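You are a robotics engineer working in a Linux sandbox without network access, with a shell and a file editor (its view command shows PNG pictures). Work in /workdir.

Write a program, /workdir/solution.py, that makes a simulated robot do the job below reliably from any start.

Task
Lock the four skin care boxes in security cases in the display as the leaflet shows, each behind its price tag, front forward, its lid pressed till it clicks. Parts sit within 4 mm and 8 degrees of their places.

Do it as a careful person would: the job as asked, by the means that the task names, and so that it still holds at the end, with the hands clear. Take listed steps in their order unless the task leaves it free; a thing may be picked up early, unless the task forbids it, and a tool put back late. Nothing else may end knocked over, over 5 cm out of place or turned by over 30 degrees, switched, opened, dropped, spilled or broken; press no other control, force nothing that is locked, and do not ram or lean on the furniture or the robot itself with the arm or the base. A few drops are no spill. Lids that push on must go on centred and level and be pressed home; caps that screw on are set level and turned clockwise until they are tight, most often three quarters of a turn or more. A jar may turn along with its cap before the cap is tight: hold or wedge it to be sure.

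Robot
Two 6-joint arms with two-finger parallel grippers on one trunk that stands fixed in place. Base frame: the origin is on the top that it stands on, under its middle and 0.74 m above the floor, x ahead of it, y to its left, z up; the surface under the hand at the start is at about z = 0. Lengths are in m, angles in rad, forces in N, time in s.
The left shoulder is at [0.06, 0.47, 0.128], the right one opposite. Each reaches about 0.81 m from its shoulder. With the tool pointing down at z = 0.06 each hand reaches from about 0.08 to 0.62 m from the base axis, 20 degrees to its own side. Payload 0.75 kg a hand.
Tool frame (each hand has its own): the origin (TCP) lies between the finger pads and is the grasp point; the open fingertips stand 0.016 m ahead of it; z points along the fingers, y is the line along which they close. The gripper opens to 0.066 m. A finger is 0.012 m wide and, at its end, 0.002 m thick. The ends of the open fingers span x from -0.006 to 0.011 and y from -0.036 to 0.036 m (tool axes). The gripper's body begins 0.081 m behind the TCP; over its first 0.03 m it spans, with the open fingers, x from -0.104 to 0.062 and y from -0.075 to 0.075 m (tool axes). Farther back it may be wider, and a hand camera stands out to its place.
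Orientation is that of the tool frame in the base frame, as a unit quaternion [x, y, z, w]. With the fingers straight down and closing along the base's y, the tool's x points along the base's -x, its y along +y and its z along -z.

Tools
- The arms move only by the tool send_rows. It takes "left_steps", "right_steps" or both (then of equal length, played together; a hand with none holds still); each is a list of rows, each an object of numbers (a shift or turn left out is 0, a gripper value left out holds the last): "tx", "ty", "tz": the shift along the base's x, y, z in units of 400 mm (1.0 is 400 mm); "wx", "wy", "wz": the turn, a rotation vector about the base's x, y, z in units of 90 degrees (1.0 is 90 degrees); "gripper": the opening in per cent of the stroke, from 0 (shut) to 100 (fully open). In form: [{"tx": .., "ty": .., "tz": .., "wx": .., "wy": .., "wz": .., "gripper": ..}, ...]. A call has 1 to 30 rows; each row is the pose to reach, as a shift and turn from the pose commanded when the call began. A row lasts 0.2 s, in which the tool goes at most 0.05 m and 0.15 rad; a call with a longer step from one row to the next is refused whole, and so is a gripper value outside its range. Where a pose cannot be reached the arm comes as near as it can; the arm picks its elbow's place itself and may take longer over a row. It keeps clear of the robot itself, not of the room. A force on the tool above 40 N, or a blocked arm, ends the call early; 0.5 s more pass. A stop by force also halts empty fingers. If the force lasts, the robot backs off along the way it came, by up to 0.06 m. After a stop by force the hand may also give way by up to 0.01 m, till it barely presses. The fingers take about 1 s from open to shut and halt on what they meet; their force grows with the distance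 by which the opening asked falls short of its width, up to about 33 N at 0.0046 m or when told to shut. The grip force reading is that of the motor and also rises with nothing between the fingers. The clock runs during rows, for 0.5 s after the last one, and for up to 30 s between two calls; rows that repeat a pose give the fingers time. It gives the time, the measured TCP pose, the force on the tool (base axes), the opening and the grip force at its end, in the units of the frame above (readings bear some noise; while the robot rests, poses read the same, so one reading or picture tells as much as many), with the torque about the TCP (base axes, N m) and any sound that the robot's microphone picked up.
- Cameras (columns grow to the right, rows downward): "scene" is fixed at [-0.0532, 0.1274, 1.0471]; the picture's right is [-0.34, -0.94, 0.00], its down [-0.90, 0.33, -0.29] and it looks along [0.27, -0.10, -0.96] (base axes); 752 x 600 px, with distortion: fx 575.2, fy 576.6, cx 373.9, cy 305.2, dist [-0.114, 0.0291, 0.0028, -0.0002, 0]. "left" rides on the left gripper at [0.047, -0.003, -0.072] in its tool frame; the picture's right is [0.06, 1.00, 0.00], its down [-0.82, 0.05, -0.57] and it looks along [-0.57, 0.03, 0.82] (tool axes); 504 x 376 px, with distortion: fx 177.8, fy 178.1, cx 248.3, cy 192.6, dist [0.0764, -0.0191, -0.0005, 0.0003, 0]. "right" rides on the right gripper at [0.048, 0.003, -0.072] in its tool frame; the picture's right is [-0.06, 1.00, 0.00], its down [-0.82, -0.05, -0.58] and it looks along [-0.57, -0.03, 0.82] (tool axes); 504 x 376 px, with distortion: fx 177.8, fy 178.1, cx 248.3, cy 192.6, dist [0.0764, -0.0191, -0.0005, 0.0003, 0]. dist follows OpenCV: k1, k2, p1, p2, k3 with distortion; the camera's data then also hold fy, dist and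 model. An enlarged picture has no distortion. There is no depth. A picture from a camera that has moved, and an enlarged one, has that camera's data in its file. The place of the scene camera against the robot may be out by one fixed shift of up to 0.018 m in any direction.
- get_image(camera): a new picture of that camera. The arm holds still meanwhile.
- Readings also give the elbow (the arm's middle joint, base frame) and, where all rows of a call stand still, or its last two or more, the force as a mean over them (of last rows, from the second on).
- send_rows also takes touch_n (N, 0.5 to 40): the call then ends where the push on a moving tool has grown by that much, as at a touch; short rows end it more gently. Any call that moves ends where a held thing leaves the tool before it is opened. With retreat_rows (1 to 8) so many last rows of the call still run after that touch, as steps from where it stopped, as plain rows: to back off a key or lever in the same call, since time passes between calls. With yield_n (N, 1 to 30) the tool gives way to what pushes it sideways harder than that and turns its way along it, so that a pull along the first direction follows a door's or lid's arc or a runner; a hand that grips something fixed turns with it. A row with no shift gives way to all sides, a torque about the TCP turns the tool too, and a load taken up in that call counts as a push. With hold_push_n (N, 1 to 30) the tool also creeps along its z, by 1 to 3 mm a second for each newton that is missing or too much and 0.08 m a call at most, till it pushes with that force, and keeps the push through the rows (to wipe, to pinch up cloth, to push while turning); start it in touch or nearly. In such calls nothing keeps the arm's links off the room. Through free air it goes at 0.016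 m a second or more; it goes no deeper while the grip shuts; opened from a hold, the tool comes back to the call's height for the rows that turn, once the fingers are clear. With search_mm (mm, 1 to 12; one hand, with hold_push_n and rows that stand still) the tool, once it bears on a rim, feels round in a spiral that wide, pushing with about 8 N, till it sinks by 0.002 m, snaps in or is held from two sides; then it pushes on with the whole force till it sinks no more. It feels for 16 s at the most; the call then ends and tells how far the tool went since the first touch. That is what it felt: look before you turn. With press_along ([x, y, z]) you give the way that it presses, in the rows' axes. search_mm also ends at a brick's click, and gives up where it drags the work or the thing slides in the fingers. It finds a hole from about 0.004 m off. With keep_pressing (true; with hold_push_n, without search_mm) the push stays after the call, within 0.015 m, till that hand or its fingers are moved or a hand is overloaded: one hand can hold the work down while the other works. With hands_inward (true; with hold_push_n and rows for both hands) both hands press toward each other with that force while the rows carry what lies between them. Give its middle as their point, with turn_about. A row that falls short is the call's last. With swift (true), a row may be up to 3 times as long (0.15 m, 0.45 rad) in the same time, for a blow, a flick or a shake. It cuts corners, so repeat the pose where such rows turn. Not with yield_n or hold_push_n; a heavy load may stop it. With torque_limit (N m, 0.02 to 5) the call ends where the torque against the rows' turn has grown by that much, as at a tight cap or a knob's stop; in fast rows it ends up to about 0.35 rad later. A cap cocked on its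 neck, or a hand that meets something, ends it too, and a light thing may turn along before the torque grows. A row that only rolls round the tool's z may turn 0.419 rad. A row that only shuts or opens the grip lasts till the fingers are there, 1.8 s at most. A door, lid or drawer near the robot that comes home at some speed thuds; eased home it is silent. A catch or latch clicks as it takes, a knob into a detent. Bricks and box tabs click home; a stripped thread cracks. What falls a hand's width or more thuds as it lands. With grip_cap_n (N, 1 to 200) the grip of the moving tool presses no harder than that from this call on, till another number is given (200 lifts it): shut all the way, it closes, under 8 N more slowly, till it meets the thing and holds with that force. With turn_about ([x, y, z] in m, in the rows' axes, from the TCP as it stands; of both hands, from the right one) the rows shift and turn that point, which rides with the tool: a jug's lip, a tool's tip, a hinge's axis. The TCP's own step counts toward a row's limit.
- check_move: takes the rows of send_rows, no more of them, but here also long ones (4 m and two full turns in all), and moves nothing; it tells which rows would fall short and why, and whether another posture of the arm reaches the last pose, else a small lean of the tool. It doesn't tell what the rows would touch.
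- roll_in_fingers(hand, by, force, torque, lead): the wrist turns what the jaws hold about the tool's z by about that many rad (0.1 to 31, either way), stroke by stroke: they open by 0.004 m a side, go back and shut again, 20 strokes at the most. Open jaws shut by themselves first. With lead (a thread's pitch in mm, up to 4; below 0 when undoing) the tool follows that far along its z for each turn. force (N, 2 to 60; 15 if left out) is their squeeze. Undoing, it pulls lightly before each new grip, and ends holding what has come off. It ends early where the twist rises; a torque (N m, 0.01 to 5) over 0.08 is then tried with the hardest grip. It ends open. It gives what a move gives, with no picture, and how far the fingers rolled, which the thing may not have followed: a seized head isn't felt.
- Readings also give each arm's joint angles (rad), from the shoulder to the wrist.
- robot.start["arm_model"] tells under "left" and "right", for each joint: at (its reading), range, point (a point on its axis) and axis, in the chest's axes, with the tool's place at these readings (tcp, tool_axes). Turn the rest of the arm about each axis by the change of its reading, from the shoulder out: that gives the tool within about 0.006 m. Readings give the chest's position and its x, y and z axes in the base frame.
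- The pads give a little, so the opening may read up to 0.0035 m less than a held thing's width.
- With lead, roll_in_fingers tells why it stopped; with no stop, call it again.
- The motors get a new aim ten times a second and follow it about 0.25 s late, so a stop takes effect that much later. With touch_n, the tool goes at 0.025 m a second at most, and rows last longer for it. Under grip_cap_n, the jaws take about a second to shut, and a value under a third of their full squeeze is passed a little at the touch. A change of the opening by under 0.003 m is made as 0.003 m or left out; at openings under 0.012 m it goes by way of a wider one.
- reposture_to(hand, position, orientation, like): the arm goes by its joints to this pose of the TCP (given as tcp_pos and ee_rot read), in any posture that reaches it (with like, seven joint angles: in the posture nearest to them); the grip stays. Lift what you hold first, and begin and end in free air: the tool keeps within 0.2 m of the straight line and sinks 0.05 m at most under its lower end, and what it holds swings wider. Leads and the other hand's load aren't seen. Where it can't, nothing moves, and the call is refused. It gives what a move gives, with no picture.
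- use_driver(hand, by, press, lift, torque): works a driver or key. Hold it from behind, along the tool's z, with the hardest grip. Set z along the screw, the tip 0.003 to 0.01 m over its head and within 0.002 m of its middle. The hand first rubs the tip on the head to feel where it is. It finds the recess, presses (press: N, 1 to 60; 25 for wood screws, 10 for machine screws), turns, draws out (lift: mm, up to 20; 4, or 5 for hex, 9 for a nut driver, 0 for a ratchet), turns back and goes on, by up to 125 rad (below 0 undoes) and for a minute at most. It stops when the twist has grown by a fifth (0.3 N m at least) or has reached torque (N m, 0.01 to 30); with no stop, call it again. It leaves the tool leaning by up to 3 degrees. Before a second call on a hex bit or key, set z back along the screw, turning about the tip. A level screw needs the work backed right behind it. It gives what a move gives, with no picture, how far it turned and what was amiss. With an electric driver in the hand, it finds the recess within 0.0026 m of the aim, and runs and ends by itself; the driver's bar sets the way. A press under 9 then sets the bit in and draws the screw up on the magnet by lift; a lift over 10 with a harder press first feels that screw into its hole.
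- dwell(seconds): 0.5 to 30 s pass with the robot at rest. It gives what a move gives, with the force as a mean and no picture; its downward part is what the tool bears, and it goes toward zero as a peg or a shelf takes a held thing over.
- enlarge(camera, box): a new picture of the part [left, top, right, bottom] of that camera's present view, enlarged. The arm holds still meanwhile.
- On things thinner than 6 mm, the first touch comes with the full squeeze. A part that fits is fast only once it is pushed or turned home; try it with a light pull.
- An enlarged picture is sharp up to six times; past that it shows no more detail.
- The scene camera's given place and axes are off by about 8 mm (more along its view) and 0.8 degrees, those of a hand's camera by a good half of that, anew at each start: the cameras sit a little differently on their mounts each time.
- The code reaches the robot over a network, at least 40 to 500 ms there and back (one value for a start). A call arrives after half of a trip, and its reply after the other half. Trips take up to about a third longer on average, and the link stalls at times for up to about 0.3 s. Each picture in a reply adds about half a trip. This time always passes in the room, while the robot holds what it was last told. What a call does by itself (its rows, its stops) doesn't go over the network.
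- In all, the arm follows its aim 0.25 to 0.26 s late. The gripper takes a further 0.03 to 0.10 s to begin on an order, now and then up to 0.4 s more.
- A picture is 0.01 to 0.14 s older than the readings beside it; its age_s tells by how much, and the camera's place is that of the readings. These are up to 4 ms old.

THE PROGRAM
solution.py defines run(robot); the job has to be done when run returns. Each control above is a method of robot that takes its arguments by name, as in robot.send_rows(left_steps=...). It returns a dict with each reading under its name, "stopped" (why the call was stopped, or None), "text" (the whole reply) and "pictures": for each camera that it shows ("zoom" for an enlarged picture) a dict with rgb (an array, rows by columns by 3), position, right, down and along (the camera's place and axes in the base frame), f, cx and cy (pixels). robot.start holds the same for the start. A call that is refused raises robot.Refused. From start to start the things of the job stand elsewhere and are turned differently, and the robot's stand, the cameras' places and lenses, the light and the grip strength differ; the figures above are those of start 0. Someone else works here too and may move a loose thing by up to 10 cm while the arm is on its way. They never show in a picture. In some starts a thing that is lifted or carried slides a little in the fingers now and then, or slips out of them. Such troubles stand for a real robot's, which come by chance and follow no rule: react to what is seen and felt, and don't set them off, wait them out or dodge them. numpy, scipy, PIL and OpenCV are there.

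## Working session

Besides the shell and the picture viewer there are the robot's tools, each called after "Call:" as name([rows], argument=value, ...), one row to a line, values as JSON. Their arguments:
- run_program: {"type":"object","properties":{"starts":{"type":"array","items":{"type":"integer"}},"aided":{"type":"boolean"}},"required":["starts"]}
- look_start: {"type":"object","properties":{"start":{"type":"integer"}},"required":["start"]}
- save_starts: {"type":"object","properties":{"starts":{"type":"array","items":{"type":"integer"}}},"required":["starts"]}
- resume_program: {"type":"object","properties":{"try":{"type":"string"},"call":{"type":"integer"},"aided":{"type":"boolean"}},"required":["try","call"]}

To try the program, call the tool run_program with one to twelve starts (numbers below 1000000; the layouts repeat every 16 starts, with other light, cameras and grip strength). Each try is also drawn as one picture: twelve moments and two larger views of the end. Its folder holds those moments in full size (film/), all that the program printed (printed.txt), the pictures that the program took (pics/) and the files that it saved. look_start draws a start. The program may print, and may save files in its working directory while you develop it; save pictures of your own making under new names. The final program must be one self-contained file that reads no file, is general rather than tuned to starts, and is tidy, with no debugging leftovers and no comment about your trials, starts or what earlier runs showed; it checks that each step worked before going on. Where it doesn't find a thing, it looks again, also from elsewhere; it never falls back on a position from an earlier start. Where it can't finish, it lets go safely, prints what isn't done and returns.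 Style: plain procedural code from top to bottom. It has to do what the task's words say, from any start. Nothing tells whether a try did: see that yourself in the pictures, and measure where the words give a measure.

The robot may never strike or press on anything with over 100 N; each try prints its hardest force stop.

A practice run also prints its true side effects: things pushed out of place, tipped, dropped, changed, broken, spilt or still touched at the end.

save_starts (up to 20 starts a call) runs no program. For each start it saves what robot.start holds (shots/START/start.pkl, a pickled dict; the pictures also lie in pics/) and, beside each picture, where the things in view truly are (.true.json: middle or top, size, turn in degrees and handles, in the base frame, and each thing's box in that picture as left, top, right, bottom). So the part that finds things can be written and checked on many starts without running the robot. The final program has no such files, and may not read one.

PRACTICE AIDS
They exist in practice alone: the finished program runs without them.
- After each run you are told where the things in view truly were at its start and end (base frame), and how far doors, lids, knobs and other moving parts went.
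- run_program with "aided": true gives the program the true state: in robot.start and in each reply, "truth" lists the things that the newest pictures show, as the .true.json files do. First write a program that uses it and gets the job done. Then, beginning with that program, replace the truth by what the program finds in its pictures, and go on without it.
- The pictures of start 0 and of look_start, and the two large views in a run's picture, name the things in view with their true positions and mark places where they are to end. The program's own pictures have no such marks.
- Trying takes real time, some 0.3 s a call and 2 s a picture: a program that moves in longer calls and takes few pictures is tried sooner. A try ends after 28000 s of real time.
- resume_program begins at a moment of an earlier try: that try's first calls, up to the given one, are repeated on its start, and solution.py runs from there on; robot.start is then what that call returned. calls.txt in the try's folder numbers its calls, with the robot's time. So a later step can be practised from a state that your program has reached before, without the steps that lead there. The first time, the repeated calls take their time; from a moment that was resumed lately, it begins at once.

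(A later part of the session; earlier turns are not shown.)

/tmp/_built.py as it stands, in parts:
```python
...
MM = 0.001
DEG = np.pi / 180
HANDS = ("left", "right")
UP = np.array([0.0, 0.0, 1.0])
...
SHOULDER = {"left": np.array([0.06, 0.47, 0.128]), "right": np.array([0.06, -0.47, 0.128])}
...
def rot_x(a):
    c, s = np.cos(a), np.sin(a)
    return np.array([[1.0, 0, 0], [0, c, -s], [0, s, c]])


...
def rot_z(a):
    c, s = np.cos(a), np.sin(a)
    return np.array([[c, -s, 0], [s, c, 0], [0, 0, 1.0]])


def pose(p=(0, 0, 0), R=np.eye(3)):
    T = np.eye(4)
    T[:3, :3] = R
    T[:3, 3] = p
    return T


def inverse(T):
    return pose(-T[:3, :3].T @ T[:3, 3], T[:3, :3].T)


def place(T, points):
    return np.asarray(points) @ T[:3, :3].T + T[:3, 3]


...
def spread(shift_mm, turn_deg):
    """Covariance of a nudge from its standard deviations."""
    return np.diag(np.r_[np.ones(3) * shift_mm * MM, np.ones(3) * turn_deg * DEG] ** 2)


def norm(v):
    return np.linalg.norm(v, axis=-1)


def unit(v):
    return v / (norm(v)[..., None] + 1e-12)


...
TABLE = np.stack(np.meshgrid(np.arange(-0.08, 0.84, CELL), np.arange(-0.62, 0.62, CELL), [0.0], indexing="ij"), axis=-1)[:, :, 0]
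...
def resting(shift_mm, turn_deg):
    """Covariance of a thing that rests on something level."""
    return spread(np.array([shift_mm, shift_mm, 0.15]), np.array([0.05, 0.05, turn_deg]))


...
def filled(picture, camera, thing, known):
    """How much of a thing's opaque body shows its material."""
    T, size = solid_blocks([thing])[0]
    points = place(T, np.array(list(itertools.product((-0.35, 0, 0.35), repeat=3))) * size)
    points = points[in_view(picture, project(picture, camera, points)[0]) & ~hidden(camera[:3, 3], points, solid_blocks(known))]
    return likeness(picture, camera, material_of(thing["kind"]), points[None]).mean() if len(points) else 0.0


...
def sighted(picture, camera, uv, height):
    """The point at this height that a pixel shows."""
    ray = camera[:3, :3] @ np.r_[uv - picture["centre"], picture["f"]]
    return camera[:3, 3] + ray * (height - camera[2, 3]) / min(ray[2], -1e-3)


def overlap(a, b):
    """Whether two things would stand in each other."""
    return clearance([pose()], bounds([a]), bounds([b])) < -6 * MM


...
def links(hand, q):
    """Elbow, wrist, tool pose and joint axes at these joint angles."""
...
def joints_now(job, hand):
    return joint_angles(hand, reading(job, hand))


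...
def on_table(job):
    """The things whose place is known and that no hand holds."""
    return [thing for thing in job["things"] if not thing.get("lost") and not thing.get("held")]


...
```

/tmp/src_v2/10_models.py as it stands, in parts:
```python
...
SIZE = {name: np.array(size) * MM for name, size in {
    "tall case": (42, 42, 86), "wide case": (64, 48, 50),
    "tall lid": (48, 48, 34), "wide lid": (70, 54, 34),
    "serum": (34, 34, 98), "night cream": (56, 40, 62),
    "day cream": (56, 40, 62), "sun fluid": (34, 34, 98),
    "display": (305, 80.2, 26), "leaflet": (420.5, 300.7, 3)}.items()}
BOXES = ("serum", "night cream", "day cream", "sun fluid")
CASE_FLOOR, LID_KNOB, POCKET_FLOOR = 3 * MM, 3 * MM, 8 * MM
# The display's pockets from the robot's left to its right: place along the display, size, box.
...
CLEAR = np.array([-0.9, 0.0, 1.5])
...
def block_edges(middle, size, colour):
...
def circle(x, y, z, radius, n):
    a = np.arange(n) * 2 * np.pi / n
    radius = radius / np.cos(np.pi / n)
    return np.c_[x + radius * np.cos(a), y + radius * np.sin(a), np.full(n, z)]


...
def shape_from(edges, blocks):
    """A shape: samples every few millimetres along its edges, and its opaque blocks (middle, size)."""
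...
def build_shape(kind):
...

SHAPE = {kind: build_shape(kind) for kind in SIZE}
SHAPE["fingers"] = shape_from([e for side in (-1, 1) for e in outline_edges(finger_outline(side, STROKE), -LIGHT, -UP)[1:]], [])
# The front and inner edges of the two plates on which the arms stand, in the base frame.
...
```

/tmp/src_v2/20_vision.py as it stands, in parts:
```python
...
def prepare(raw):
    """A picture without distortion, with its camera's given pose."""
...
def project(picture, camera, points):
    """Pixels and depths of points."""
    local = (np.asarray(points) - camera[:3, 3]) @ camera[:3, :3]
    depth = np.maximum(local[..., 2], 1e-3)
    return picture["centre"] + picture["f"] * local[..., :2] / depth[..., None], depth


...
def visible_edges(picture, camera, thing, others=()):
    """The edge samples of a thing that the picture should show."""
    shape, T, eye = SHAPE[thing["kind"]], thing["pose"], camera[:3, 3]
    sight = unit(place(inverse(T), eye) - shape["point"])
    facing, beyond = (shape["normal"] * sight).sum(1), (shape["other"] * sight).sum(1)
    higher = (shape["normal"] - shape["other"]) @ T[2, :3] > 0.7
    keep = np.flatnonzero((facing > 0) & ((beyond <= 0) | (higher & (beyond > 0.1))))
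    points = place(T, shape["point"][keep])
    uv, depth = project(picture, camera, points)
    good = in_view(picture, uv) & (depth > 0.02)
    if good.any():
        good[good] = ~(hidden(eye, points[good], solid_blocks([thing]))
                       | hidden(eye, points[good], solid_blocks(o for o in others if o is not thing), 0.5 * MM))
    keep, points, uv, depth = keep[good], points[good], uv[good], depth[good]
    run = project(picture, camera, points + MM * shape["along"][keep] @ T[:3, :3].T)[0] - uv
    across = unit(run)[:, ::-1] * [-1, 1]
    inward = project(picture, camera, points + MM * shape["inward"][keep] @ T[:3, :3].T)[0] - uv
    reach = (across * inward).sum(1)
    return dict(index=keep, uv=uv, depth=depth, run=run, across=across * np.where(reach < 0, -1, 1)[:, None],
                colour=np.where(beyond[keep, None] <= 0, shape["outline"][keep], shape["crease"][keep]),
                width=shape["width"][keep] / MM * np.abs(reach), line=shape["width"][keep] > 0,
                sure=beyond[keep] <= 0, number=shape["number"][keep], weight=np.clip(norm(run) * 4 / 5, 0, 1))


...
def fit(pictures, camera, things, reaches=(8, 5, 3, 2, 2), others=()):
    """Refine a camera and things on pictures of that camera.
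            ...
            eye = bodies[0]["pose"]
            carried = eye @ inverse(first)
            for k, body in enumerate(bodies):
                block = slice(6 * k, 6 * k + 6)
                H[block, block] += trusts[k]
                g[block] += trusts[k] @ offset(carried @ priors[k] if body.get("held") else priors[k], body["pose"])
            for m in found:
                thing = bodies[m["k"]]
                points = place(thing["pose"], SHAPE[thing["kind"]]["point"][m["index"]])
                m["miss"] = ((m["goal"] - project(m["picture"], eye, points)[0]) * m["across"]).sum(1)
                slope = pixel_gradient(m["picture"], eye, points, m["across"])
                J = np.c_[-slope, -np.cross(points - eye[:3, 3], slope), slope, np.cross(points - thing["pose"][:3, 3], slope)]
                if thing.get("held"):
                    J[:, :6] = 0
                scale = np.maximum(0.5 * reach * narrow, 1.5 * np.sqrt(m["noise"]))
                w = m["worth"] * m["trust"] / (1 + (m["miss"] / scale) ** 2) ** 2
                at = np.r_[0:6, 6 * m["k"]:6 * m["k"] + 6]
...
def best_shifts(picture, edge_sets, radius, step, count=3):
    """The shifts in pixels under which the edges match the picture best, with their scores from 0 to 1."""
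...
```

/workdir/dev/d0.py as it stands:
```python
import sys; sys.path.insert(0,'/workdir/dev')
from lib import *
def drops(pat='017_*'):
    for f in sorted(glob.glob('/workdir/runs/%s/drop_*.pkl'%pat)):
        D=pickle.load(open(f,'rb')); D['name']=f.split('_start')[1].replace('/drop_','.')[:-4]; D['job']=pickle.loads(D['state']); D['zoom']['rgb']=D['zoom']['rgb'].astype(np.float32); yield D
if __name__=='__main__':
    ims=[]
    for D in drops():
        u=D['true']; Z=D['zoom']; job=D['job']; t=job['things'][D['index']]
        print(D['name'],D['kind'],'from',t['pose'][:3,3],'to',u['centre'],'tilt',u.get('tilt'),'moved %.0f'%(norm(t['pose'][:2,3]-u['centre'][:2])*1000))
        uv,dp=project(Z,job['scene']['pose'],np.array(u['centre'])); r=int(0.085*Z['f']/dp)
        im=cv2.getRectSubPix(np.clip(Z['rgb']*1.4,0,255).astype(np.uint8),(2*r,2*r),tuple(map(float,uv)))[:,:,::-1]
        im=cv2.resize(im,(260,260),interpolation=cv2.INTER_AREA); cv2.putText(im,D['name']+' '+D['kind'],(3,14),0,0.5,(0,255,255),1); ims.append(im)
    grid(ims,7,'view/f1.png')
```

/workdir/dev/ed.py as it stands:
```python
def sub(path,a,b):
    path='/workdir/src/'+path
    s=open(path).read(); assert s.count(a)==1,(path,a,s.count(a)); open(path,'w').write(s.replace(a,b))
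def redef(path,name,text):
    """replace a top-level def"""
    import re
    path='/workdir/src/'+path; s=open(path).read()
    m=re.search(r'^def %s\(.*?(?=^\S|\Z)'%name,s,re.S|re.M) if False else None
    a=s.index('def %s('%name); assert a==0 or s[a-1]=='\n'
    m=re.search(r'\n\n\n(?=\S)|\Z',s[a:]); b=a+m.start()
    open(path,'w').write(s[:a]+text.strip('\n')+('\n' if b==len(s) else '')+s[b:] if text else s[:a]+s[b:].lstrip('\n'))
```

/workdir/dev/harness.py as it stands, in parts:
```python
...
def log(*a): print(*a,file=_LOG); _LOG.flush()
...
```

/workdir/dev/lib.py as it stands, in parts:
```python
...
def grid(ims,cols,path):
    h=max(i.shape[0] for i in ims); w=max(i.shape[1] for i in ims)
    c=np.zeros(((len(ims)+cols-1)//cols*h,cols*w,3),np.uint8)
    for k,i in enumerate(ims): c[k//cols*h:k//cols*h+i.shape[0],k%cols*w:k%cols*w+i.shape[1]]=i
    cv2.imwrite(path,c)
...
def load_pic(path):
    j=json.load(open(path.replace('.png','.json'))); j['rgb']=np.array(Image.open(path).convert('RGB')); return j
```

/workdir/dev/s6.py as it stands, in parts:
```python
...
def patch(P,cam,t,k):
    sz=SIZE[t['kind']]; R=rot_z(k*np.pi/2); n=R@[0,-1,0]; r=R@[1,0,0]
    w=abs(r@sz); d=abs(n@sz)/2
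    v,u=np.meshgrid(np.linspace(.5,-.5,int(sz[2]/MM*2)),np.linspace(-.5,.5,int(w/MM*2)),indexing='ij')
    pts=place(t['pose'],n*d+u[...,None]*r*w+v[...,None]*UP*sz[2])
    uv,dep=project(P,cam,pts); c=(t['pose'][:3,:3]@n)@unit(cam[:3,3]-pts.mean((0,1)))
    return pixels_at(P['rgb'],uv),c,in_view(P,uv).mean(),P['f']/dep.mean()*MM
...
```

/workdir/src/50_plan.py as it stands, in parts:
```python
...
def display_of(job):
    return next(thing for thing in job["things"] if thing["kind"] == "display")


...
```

View /workdir/view/f1.png

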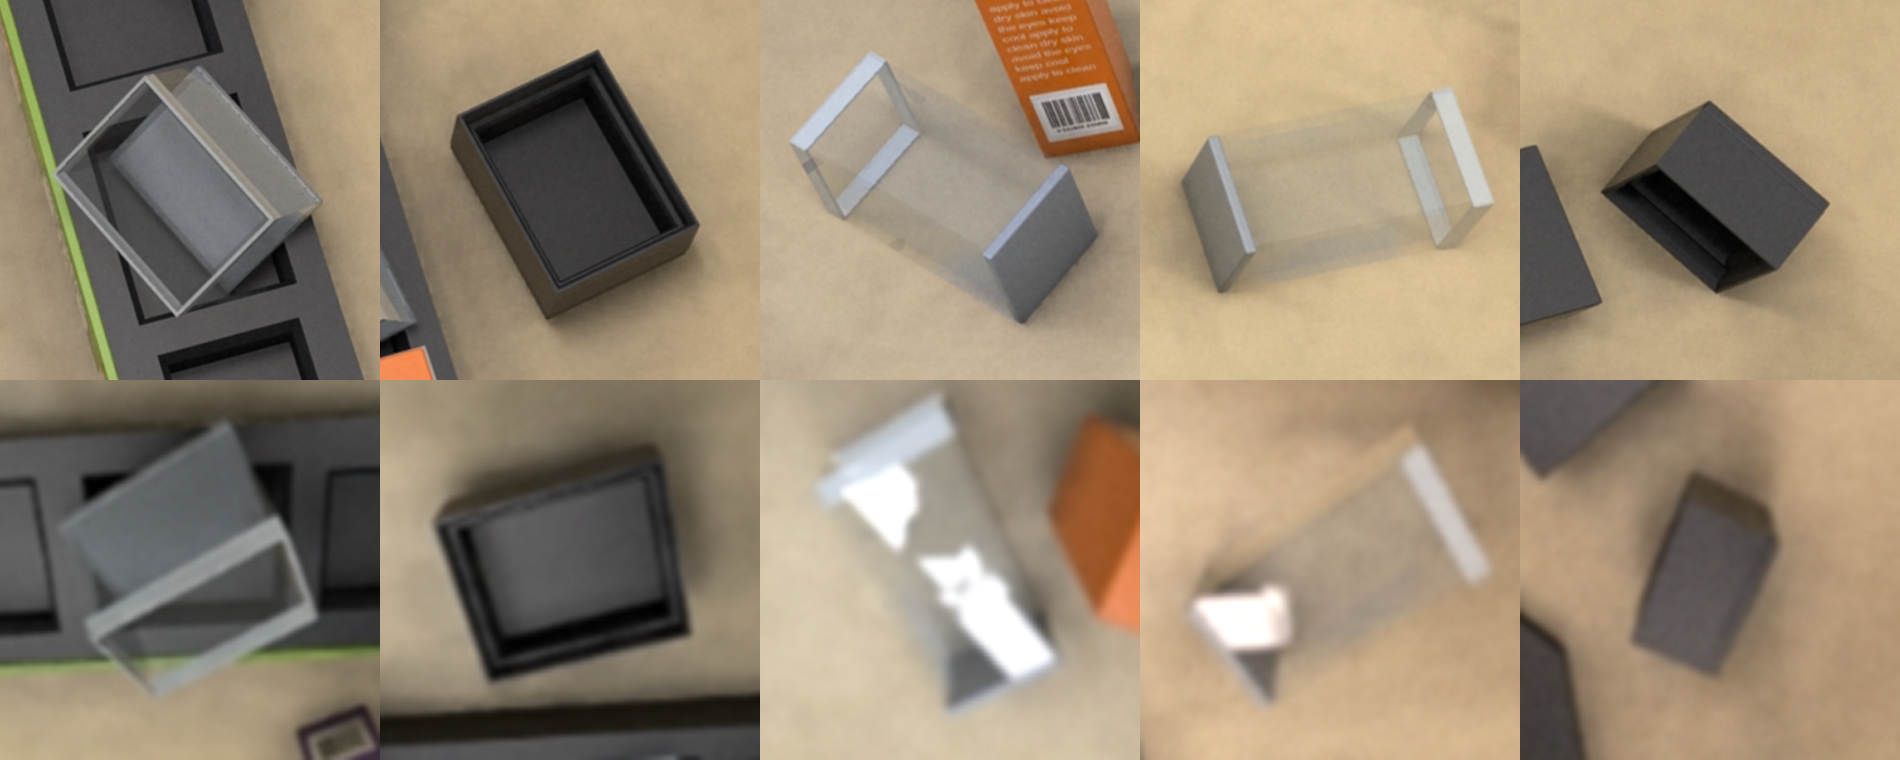

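```bash
cd /workdir && python - <<'EOF'
import sys; sys.path.insert(0,'/workdir/dev')
from ed import *
sub('10_models.py','''SHAPE = {kind: build_shape(kind) for kind in SIZE}
''','''def side_on_case(kind):
    """A case that doesn't stand shows its floor, the band round its mouth and, faintly, its walls."""
    size, blocks = SIZE[kind], SHAPE[kind]["blocks"]
    edges = block_edges(*blocks[0], CLEAR) + [e for e in block_edges(np.zeros(3), size, CLEAR) if e[2] != e[5]]
    for i, side in itertools.product((0, 1), (-1, 1)):
        across = np.eye(3)[i]
        band = np.r_[size[:2], CASE_BAND] * (1 - across) + across * CASE_WALL
        middle = UP * (size[2] - CASE_BAND) / 2 + side * across * (size - CASE_WALL) / 2
        edges += [e for e in block_edges(middle, band, CLEAR) if e[1 - i] != e[4 - i]]
    return shape_from(edges, blocks)


def upright(T):
    return T[2, 2] > 0.9


def shape_of(thing):
    side_on = thing["kind"].endswith("case") and not upright(thing["pose"]) and not thing.get("in hand")
    return SHAPE[thing["kind"] + " side on" * side_on]


SHAPE = {kind: build_shape(kind) for kind in SIZE}
SHAPE.update({kind + " side on": side_on_case(kind) for kind in ("tall case", "wide case")})
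''')
sub('10_models.py','CASE_FLOOR, LID_KNOB, POCKET_FLOOR = 3 * MM, 3 * MM, 8 * MM','CASE_FLOOR, CASE_WALL, CASE_BAND, LID_KNOB, POCKET_FLOOR = np.array([3, 1.3, 7, 3, 8]) * MM')
redef('50_plan.py','upright','')
# the shape goes by the view, so that it also holds in the hand's frame
redef('10_models.py','shape_of','''
def shape_of(thing, eye):
    """The shape that tells a thing best from this point of view."""
    T = thing["pose"]
    side_on = thing["kind"].endswith("case") and thing.get("tumbled") and unit(eye - T[:3, 3]) @ T[:3, 2] < 0.75
    return SHAPE[thing["kind"] + " side on" * bool(side_on)]
''')
sub('20_vision.py','''    shape, T, eye = SHAPE[thing["kind"]], thing["pose"], camera[:3, 3]
''','''    T, eye = thing["pose"], camera[:3, 3]
    shape = shape_of(thing, eye)
''')
sub('20_vision.py','dict(index=keep, uv=uv','dict(point=shape["point"][keep], uv=uv')
sub('20_vision.py','SHAPE[thing["kind"]]["point"][m["index"]]','m["point"]')
EOF
cat > src/27_fallen.py <<'EOF'


# ---------------------------------------------------------------- finding a thing that fell or was moved

def silhouettes(picture, camera, things, margin):
    """The pixels that these things cover, with a margin."""
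    covered = np.zeros_like(picture["free"])
    for thing in things:
        corners = np.array(list(itertools.product((-0.5, 0.5), repeat=3))) * (SIZE[thing["kind"]] + 2 * margin)
        uv = project(picture, camera, place(thing["pose"], corners))[0]
        cv2.fillConvexPoly(covered, cv2.convexHull(np.rint(uv).astype(np.int32)), 1)
    return covered


def parts_among(things):
    return [thing for thing in things if thing["kind"] not in ("display", "leaflet")]


def without_parts(picture, camera, things):
    """The picture's colours with the parts painted out."""
    covered = silhouettes(picture, camera, parts_among(things), 7 * MM)
    return cv2.inpaint(np.clip(picture["rgb"], 0, 255).astype(np.uint8), covered, 5, cv2.INPAINT_TELEA).astype(np.float32)


def unexplained(job, picture):
    """The pixels of a scene picture that differ from the bare table and that no known thing and no arm covers."""
    camera = job["scene"]["pose"]
    now, bare = [cv2.GaussianBlur(rgb, (0, 0), 1) + 15 for rgb in (picture["rgb"], job["bare"])]
    ratio = np.log(now / bare)
    ratio -= np.median(ratio, axis=(0, 1))
    light = ratio.mean(axis=-1)
    changed = ((light < -0.45) | (light > 0.25) | (norm(ratio - light[..., None]) > 0.08)).astype(np.uint8)
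    changed &= picture["free"] & (1 - silhouettes(picture, camera, parts_among(on_table(job)), 3 * MM))
    for hand in HANDS:
        elbow, wrist, T, _ = links(hand, joints_now(job, hand))
        chain = np.array([SHOULDER[hand], elbow, wrist, T[:3, 3]])
        for point in np.linspace(chain[:-1], chain[1:], 8).reshape(-1, 3):
            uv, depth = project(picture, camera, point)
            if depth > 0.1:
                cv2.circle(changed, np.rint(uv).astype(int).tolist(), int(0.06 * picture["f"] / depth), 0, -1)
    return cv2.morphologyEx(changed, cv2.MORPH_OPEN, np.ones((2, 2), np.uint8))


def changed_patches(picture, camera, changed, size):
    """The largest patches of changed pixels over the table that a thing of this size could make, each as its pixels."""
    uv = np.argwhere(changed)[:, ::-1].astype(float)
    spots = np.array([sighted(picture, camera, at, 0.03) for at in uv]).reshape(-1, 3)
    inside = np.all((spots[:, :2] > TABLE[0, 0, :2]) & (spots[:, :2] < TABLE[-1, -1, :2]), axis=1)
    uv, patches = uv[inside], []
    while len(uv) > 25 and len(patches) < 4:
        trials = uv[::len(uv) // 200 + 1]
        radius = 0.6 * size * picture["f"] / norm(spots[inside].mean(axis=0) - camera[:3, 3])
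        middle = trials[np.argmax([(norm(uv - at) < radius).sum() for at in trials])]
        near = norm(uv - uv[norm(uv - middle) < 1.3 * radius].mean(axis=0)) < 1.3 * radius
        patches += [uv[near]] * bool(near.sum() > 25)
        uv = uv[~near] if near.sum() > 25 else uv[:0]
    return patches


def attitudes(kind):
    """Turns, some 15 degrees apart, that cover the ways in which a thing can lie."""
    period, turns = 90 if SIZE[kind][0] == SIZE[kind][1] else 180, []
    for lean in range(0, 91 if kind in BOXES else 181, 15):
        count = max(1, round(period * np.sin(lean * DEG) / 15))
        for roll, turn in itertools.product(np.arange(count) * period / count, range(0, 360 if lean % 180 else period, 15)):
            turns.append(rot_z(turn * DEG) @ rot_x(lean * DEG) @ rot_z(roll * DEG))
    return turns


def flat(T):
    return np.abs(T[2, :3]).max() > 0.998


def half_height(kind, R):
    """How far a thing reaches below its middle."""
    return np.abs(R[2, :3]) @ SIZE[kind] / 2


def over_display(job, point):
    return np.all(np.abs(place(inverse(display_of(job)["pose"]), point)[:2]) < SIZE["display"][:2] / 2 + 3 * MM)


def poses_near(job, zoom, kind, spot, turns):
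    """Fits of a thing near a spot in an enlarged picture: flat on the table or on the display, or aslant at any height."""
    eye, known = job["scene"]["pose"], on_table(job)
    uv, depth = project(zoom, eye, spot)
    radius, guesses, fits = 0.42 * SIZE[kind].max() * zoom["f"] / depth, [], []
    for R in turns:
        thing = dict(kind=kind, tumbled=True, pose=pose(sighted(zoom, eye, uv, half_height(kind, R) + 0.012), R))
        guesses += [(score, uv + shift, R) for shift, score in best_shifts(zoom, [visible_edges(zoom, eye, thing)], radius, max(1, round(radius / 10)), 1)]
    steady = dict(pose=eye, cov=spread(0.001, 0.001))
    for _, at, R in sorted(guesses, key=lambda guess: -guess[0])[:6 + len(turns) // 40]:
        for level in (0, SIZE["display"][2]) if flat(R) else (0.02,):
            thing = dict(kind=kind, tumbled=True, pose=pose(sighted(zoom, eye, at, half_height(kind, R) + level), R), cov=resting(20, 15))
            if not flat(R):
                thing = fit([zoom], steady, [dict(thing, cov=spread(15, 12))], (10, 8, 5, 3))[1][0]
                thing["cov"] = spread(15, 12)
            elif (level > 0) != over_display(job, thing["pose"][:3, 3]):
                continue
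            thing = fit([zoom], steady, [thing], (9, 6, 4, 3, 2, 2), known if flat(R) else ())[1][0]
            if not flat(R) or not any(overlap(thing, other) for other in known):
                fits.append(dict(thing, aslant=not flat(R)))
    return fits


def rate(job, picture, zoom, patch, thing):
    """Give a fit its merit: by its edges, by its colour and by the share of the changed patch that it covers."""
    eye = job["scene"]["pose"]
    u, v = patch.astype(int).T
    covers = silhouettes(picture, eye, [thing], 3 * MM)[v, u].mean()
    colour = 1 if "case" in thing["kind"] else min(1, 0.3 + filled(zoom, eye, thing, []))
    thing["merit"] = thing["support"] * colour * min(1, 0.2 + covers) - 0.06 * thing["aslant"]
EOF
cat > dev/d2.py <<'EOF'
from d0 import *
import lib
def setup(D):
    job=D['job']; run=[r for r in glob.glob('/workdir/runs/017_start'+D['name'].split('.')[0])][0]
    first=prepare(load_pic(sorted(glob.glob(run+'/pics/00[1-9]_scene.png'))[0]))
    j0=pickle.load(open(sorted(glob.glob(run+'/state_[0-9]*.pkl'))[0],'rb'))
    job['bare']=without_parts(first,job['scene']['pose'],j0['things']); return job,prepare(D['raw'])
if __name__=='__main__':
  ims=[]
  for D in drops():
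    job,P=setup(D); ch=unexplained(job,P); eye=job['scene']['pose']
    pat=changed_patches(P,eye,ch,SIZE[D['kind']].max()); uv,dp=project(P,eye,np.array(D['true']['centre']))
    print(D['name'],D['kind'],[(len(p),int(norm(p.mean(0)-uv)*dp/P['f']*1000)) for p in pat])
    if D['name'] in sys.argv[1:]:
        im=np.clip(P['rgb']*1.3,0,255).astype(np.uint8)[:,:,::-1].copy(); im[ch>0]=(255,0,255); ims.append(im)
  if ims: grid(ims,3,'view/f1.png')
EOF
python dev/d2.py 34.2 46.2 47.0 46.6 44.1 47.6
```

```text
34.0 day cream [(1748, 1)]
34.1 wide lid [(397, 332), (55, 324), (55, 351)]
34.2 wide lid [(1170, 9), (378, 511), (76, 429), (50, 486)]
34.3 tall lid [(1336, 3), (362, 212), (73, 228), (49, 359)]
34.4 tall lid [(548, 3), (388, 786), (67, 537), (38, 769)]
44.0 wide case [(819, 3), (194, 533), (151, 465)]
44.1 wide case [(730, 7)]
44.2 serum [(1349, 0), (622, 355), (282, 139), (96, 427)]
44.3 wide lid [(1244, 3), (292, 218), (257, 497), (181, 410)]
44.4 tall lid [(614, 1), (288, 346), (324, 565), (298, 640)]
44.5 tall lid [(865, 2), (289, 262), (311, 223), (306, 312)]
46.0 wide case [(1078, 6), (202, 496)]
46.1 wide case [(1142, 0), (462, 376)]
46.2 tall case [(949, 3), (437, 812), (233, 247)]
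46.3 night cream [(1453, 1), (661, 390), (130, 338)]
46.4 day cream [(984, 343), (199, 19), (151, 109), (43, 364)]
46.5 sun fluid [(1184, 1), (838, 610), (146, 149), (59, 122)]
46.6 wide lid [(818, 9), (643, 423), (340, 301), (270, 211)]
46.7 tall lid [(834, 3), (376, 705), (295, 131), (270, 209)]
46.8 tall lid [(1003, 4), (377, 82), (390, 72), (304, 751)]
47.0 tall case [(808, 4)]
47.1 night cream [(213, 27)]
47.2 day cream [(1225, 1)]
47.3 serum [(900, 0), (29, 82)]
47.4 wide lid [(1184, 3), (159, 421), (114, 452)]
47.5 tall lid [(824, 1), (158, 319), (109, 338)]
47.6 tall lid [(888, 5), (159, 410), (113, 367)]
```

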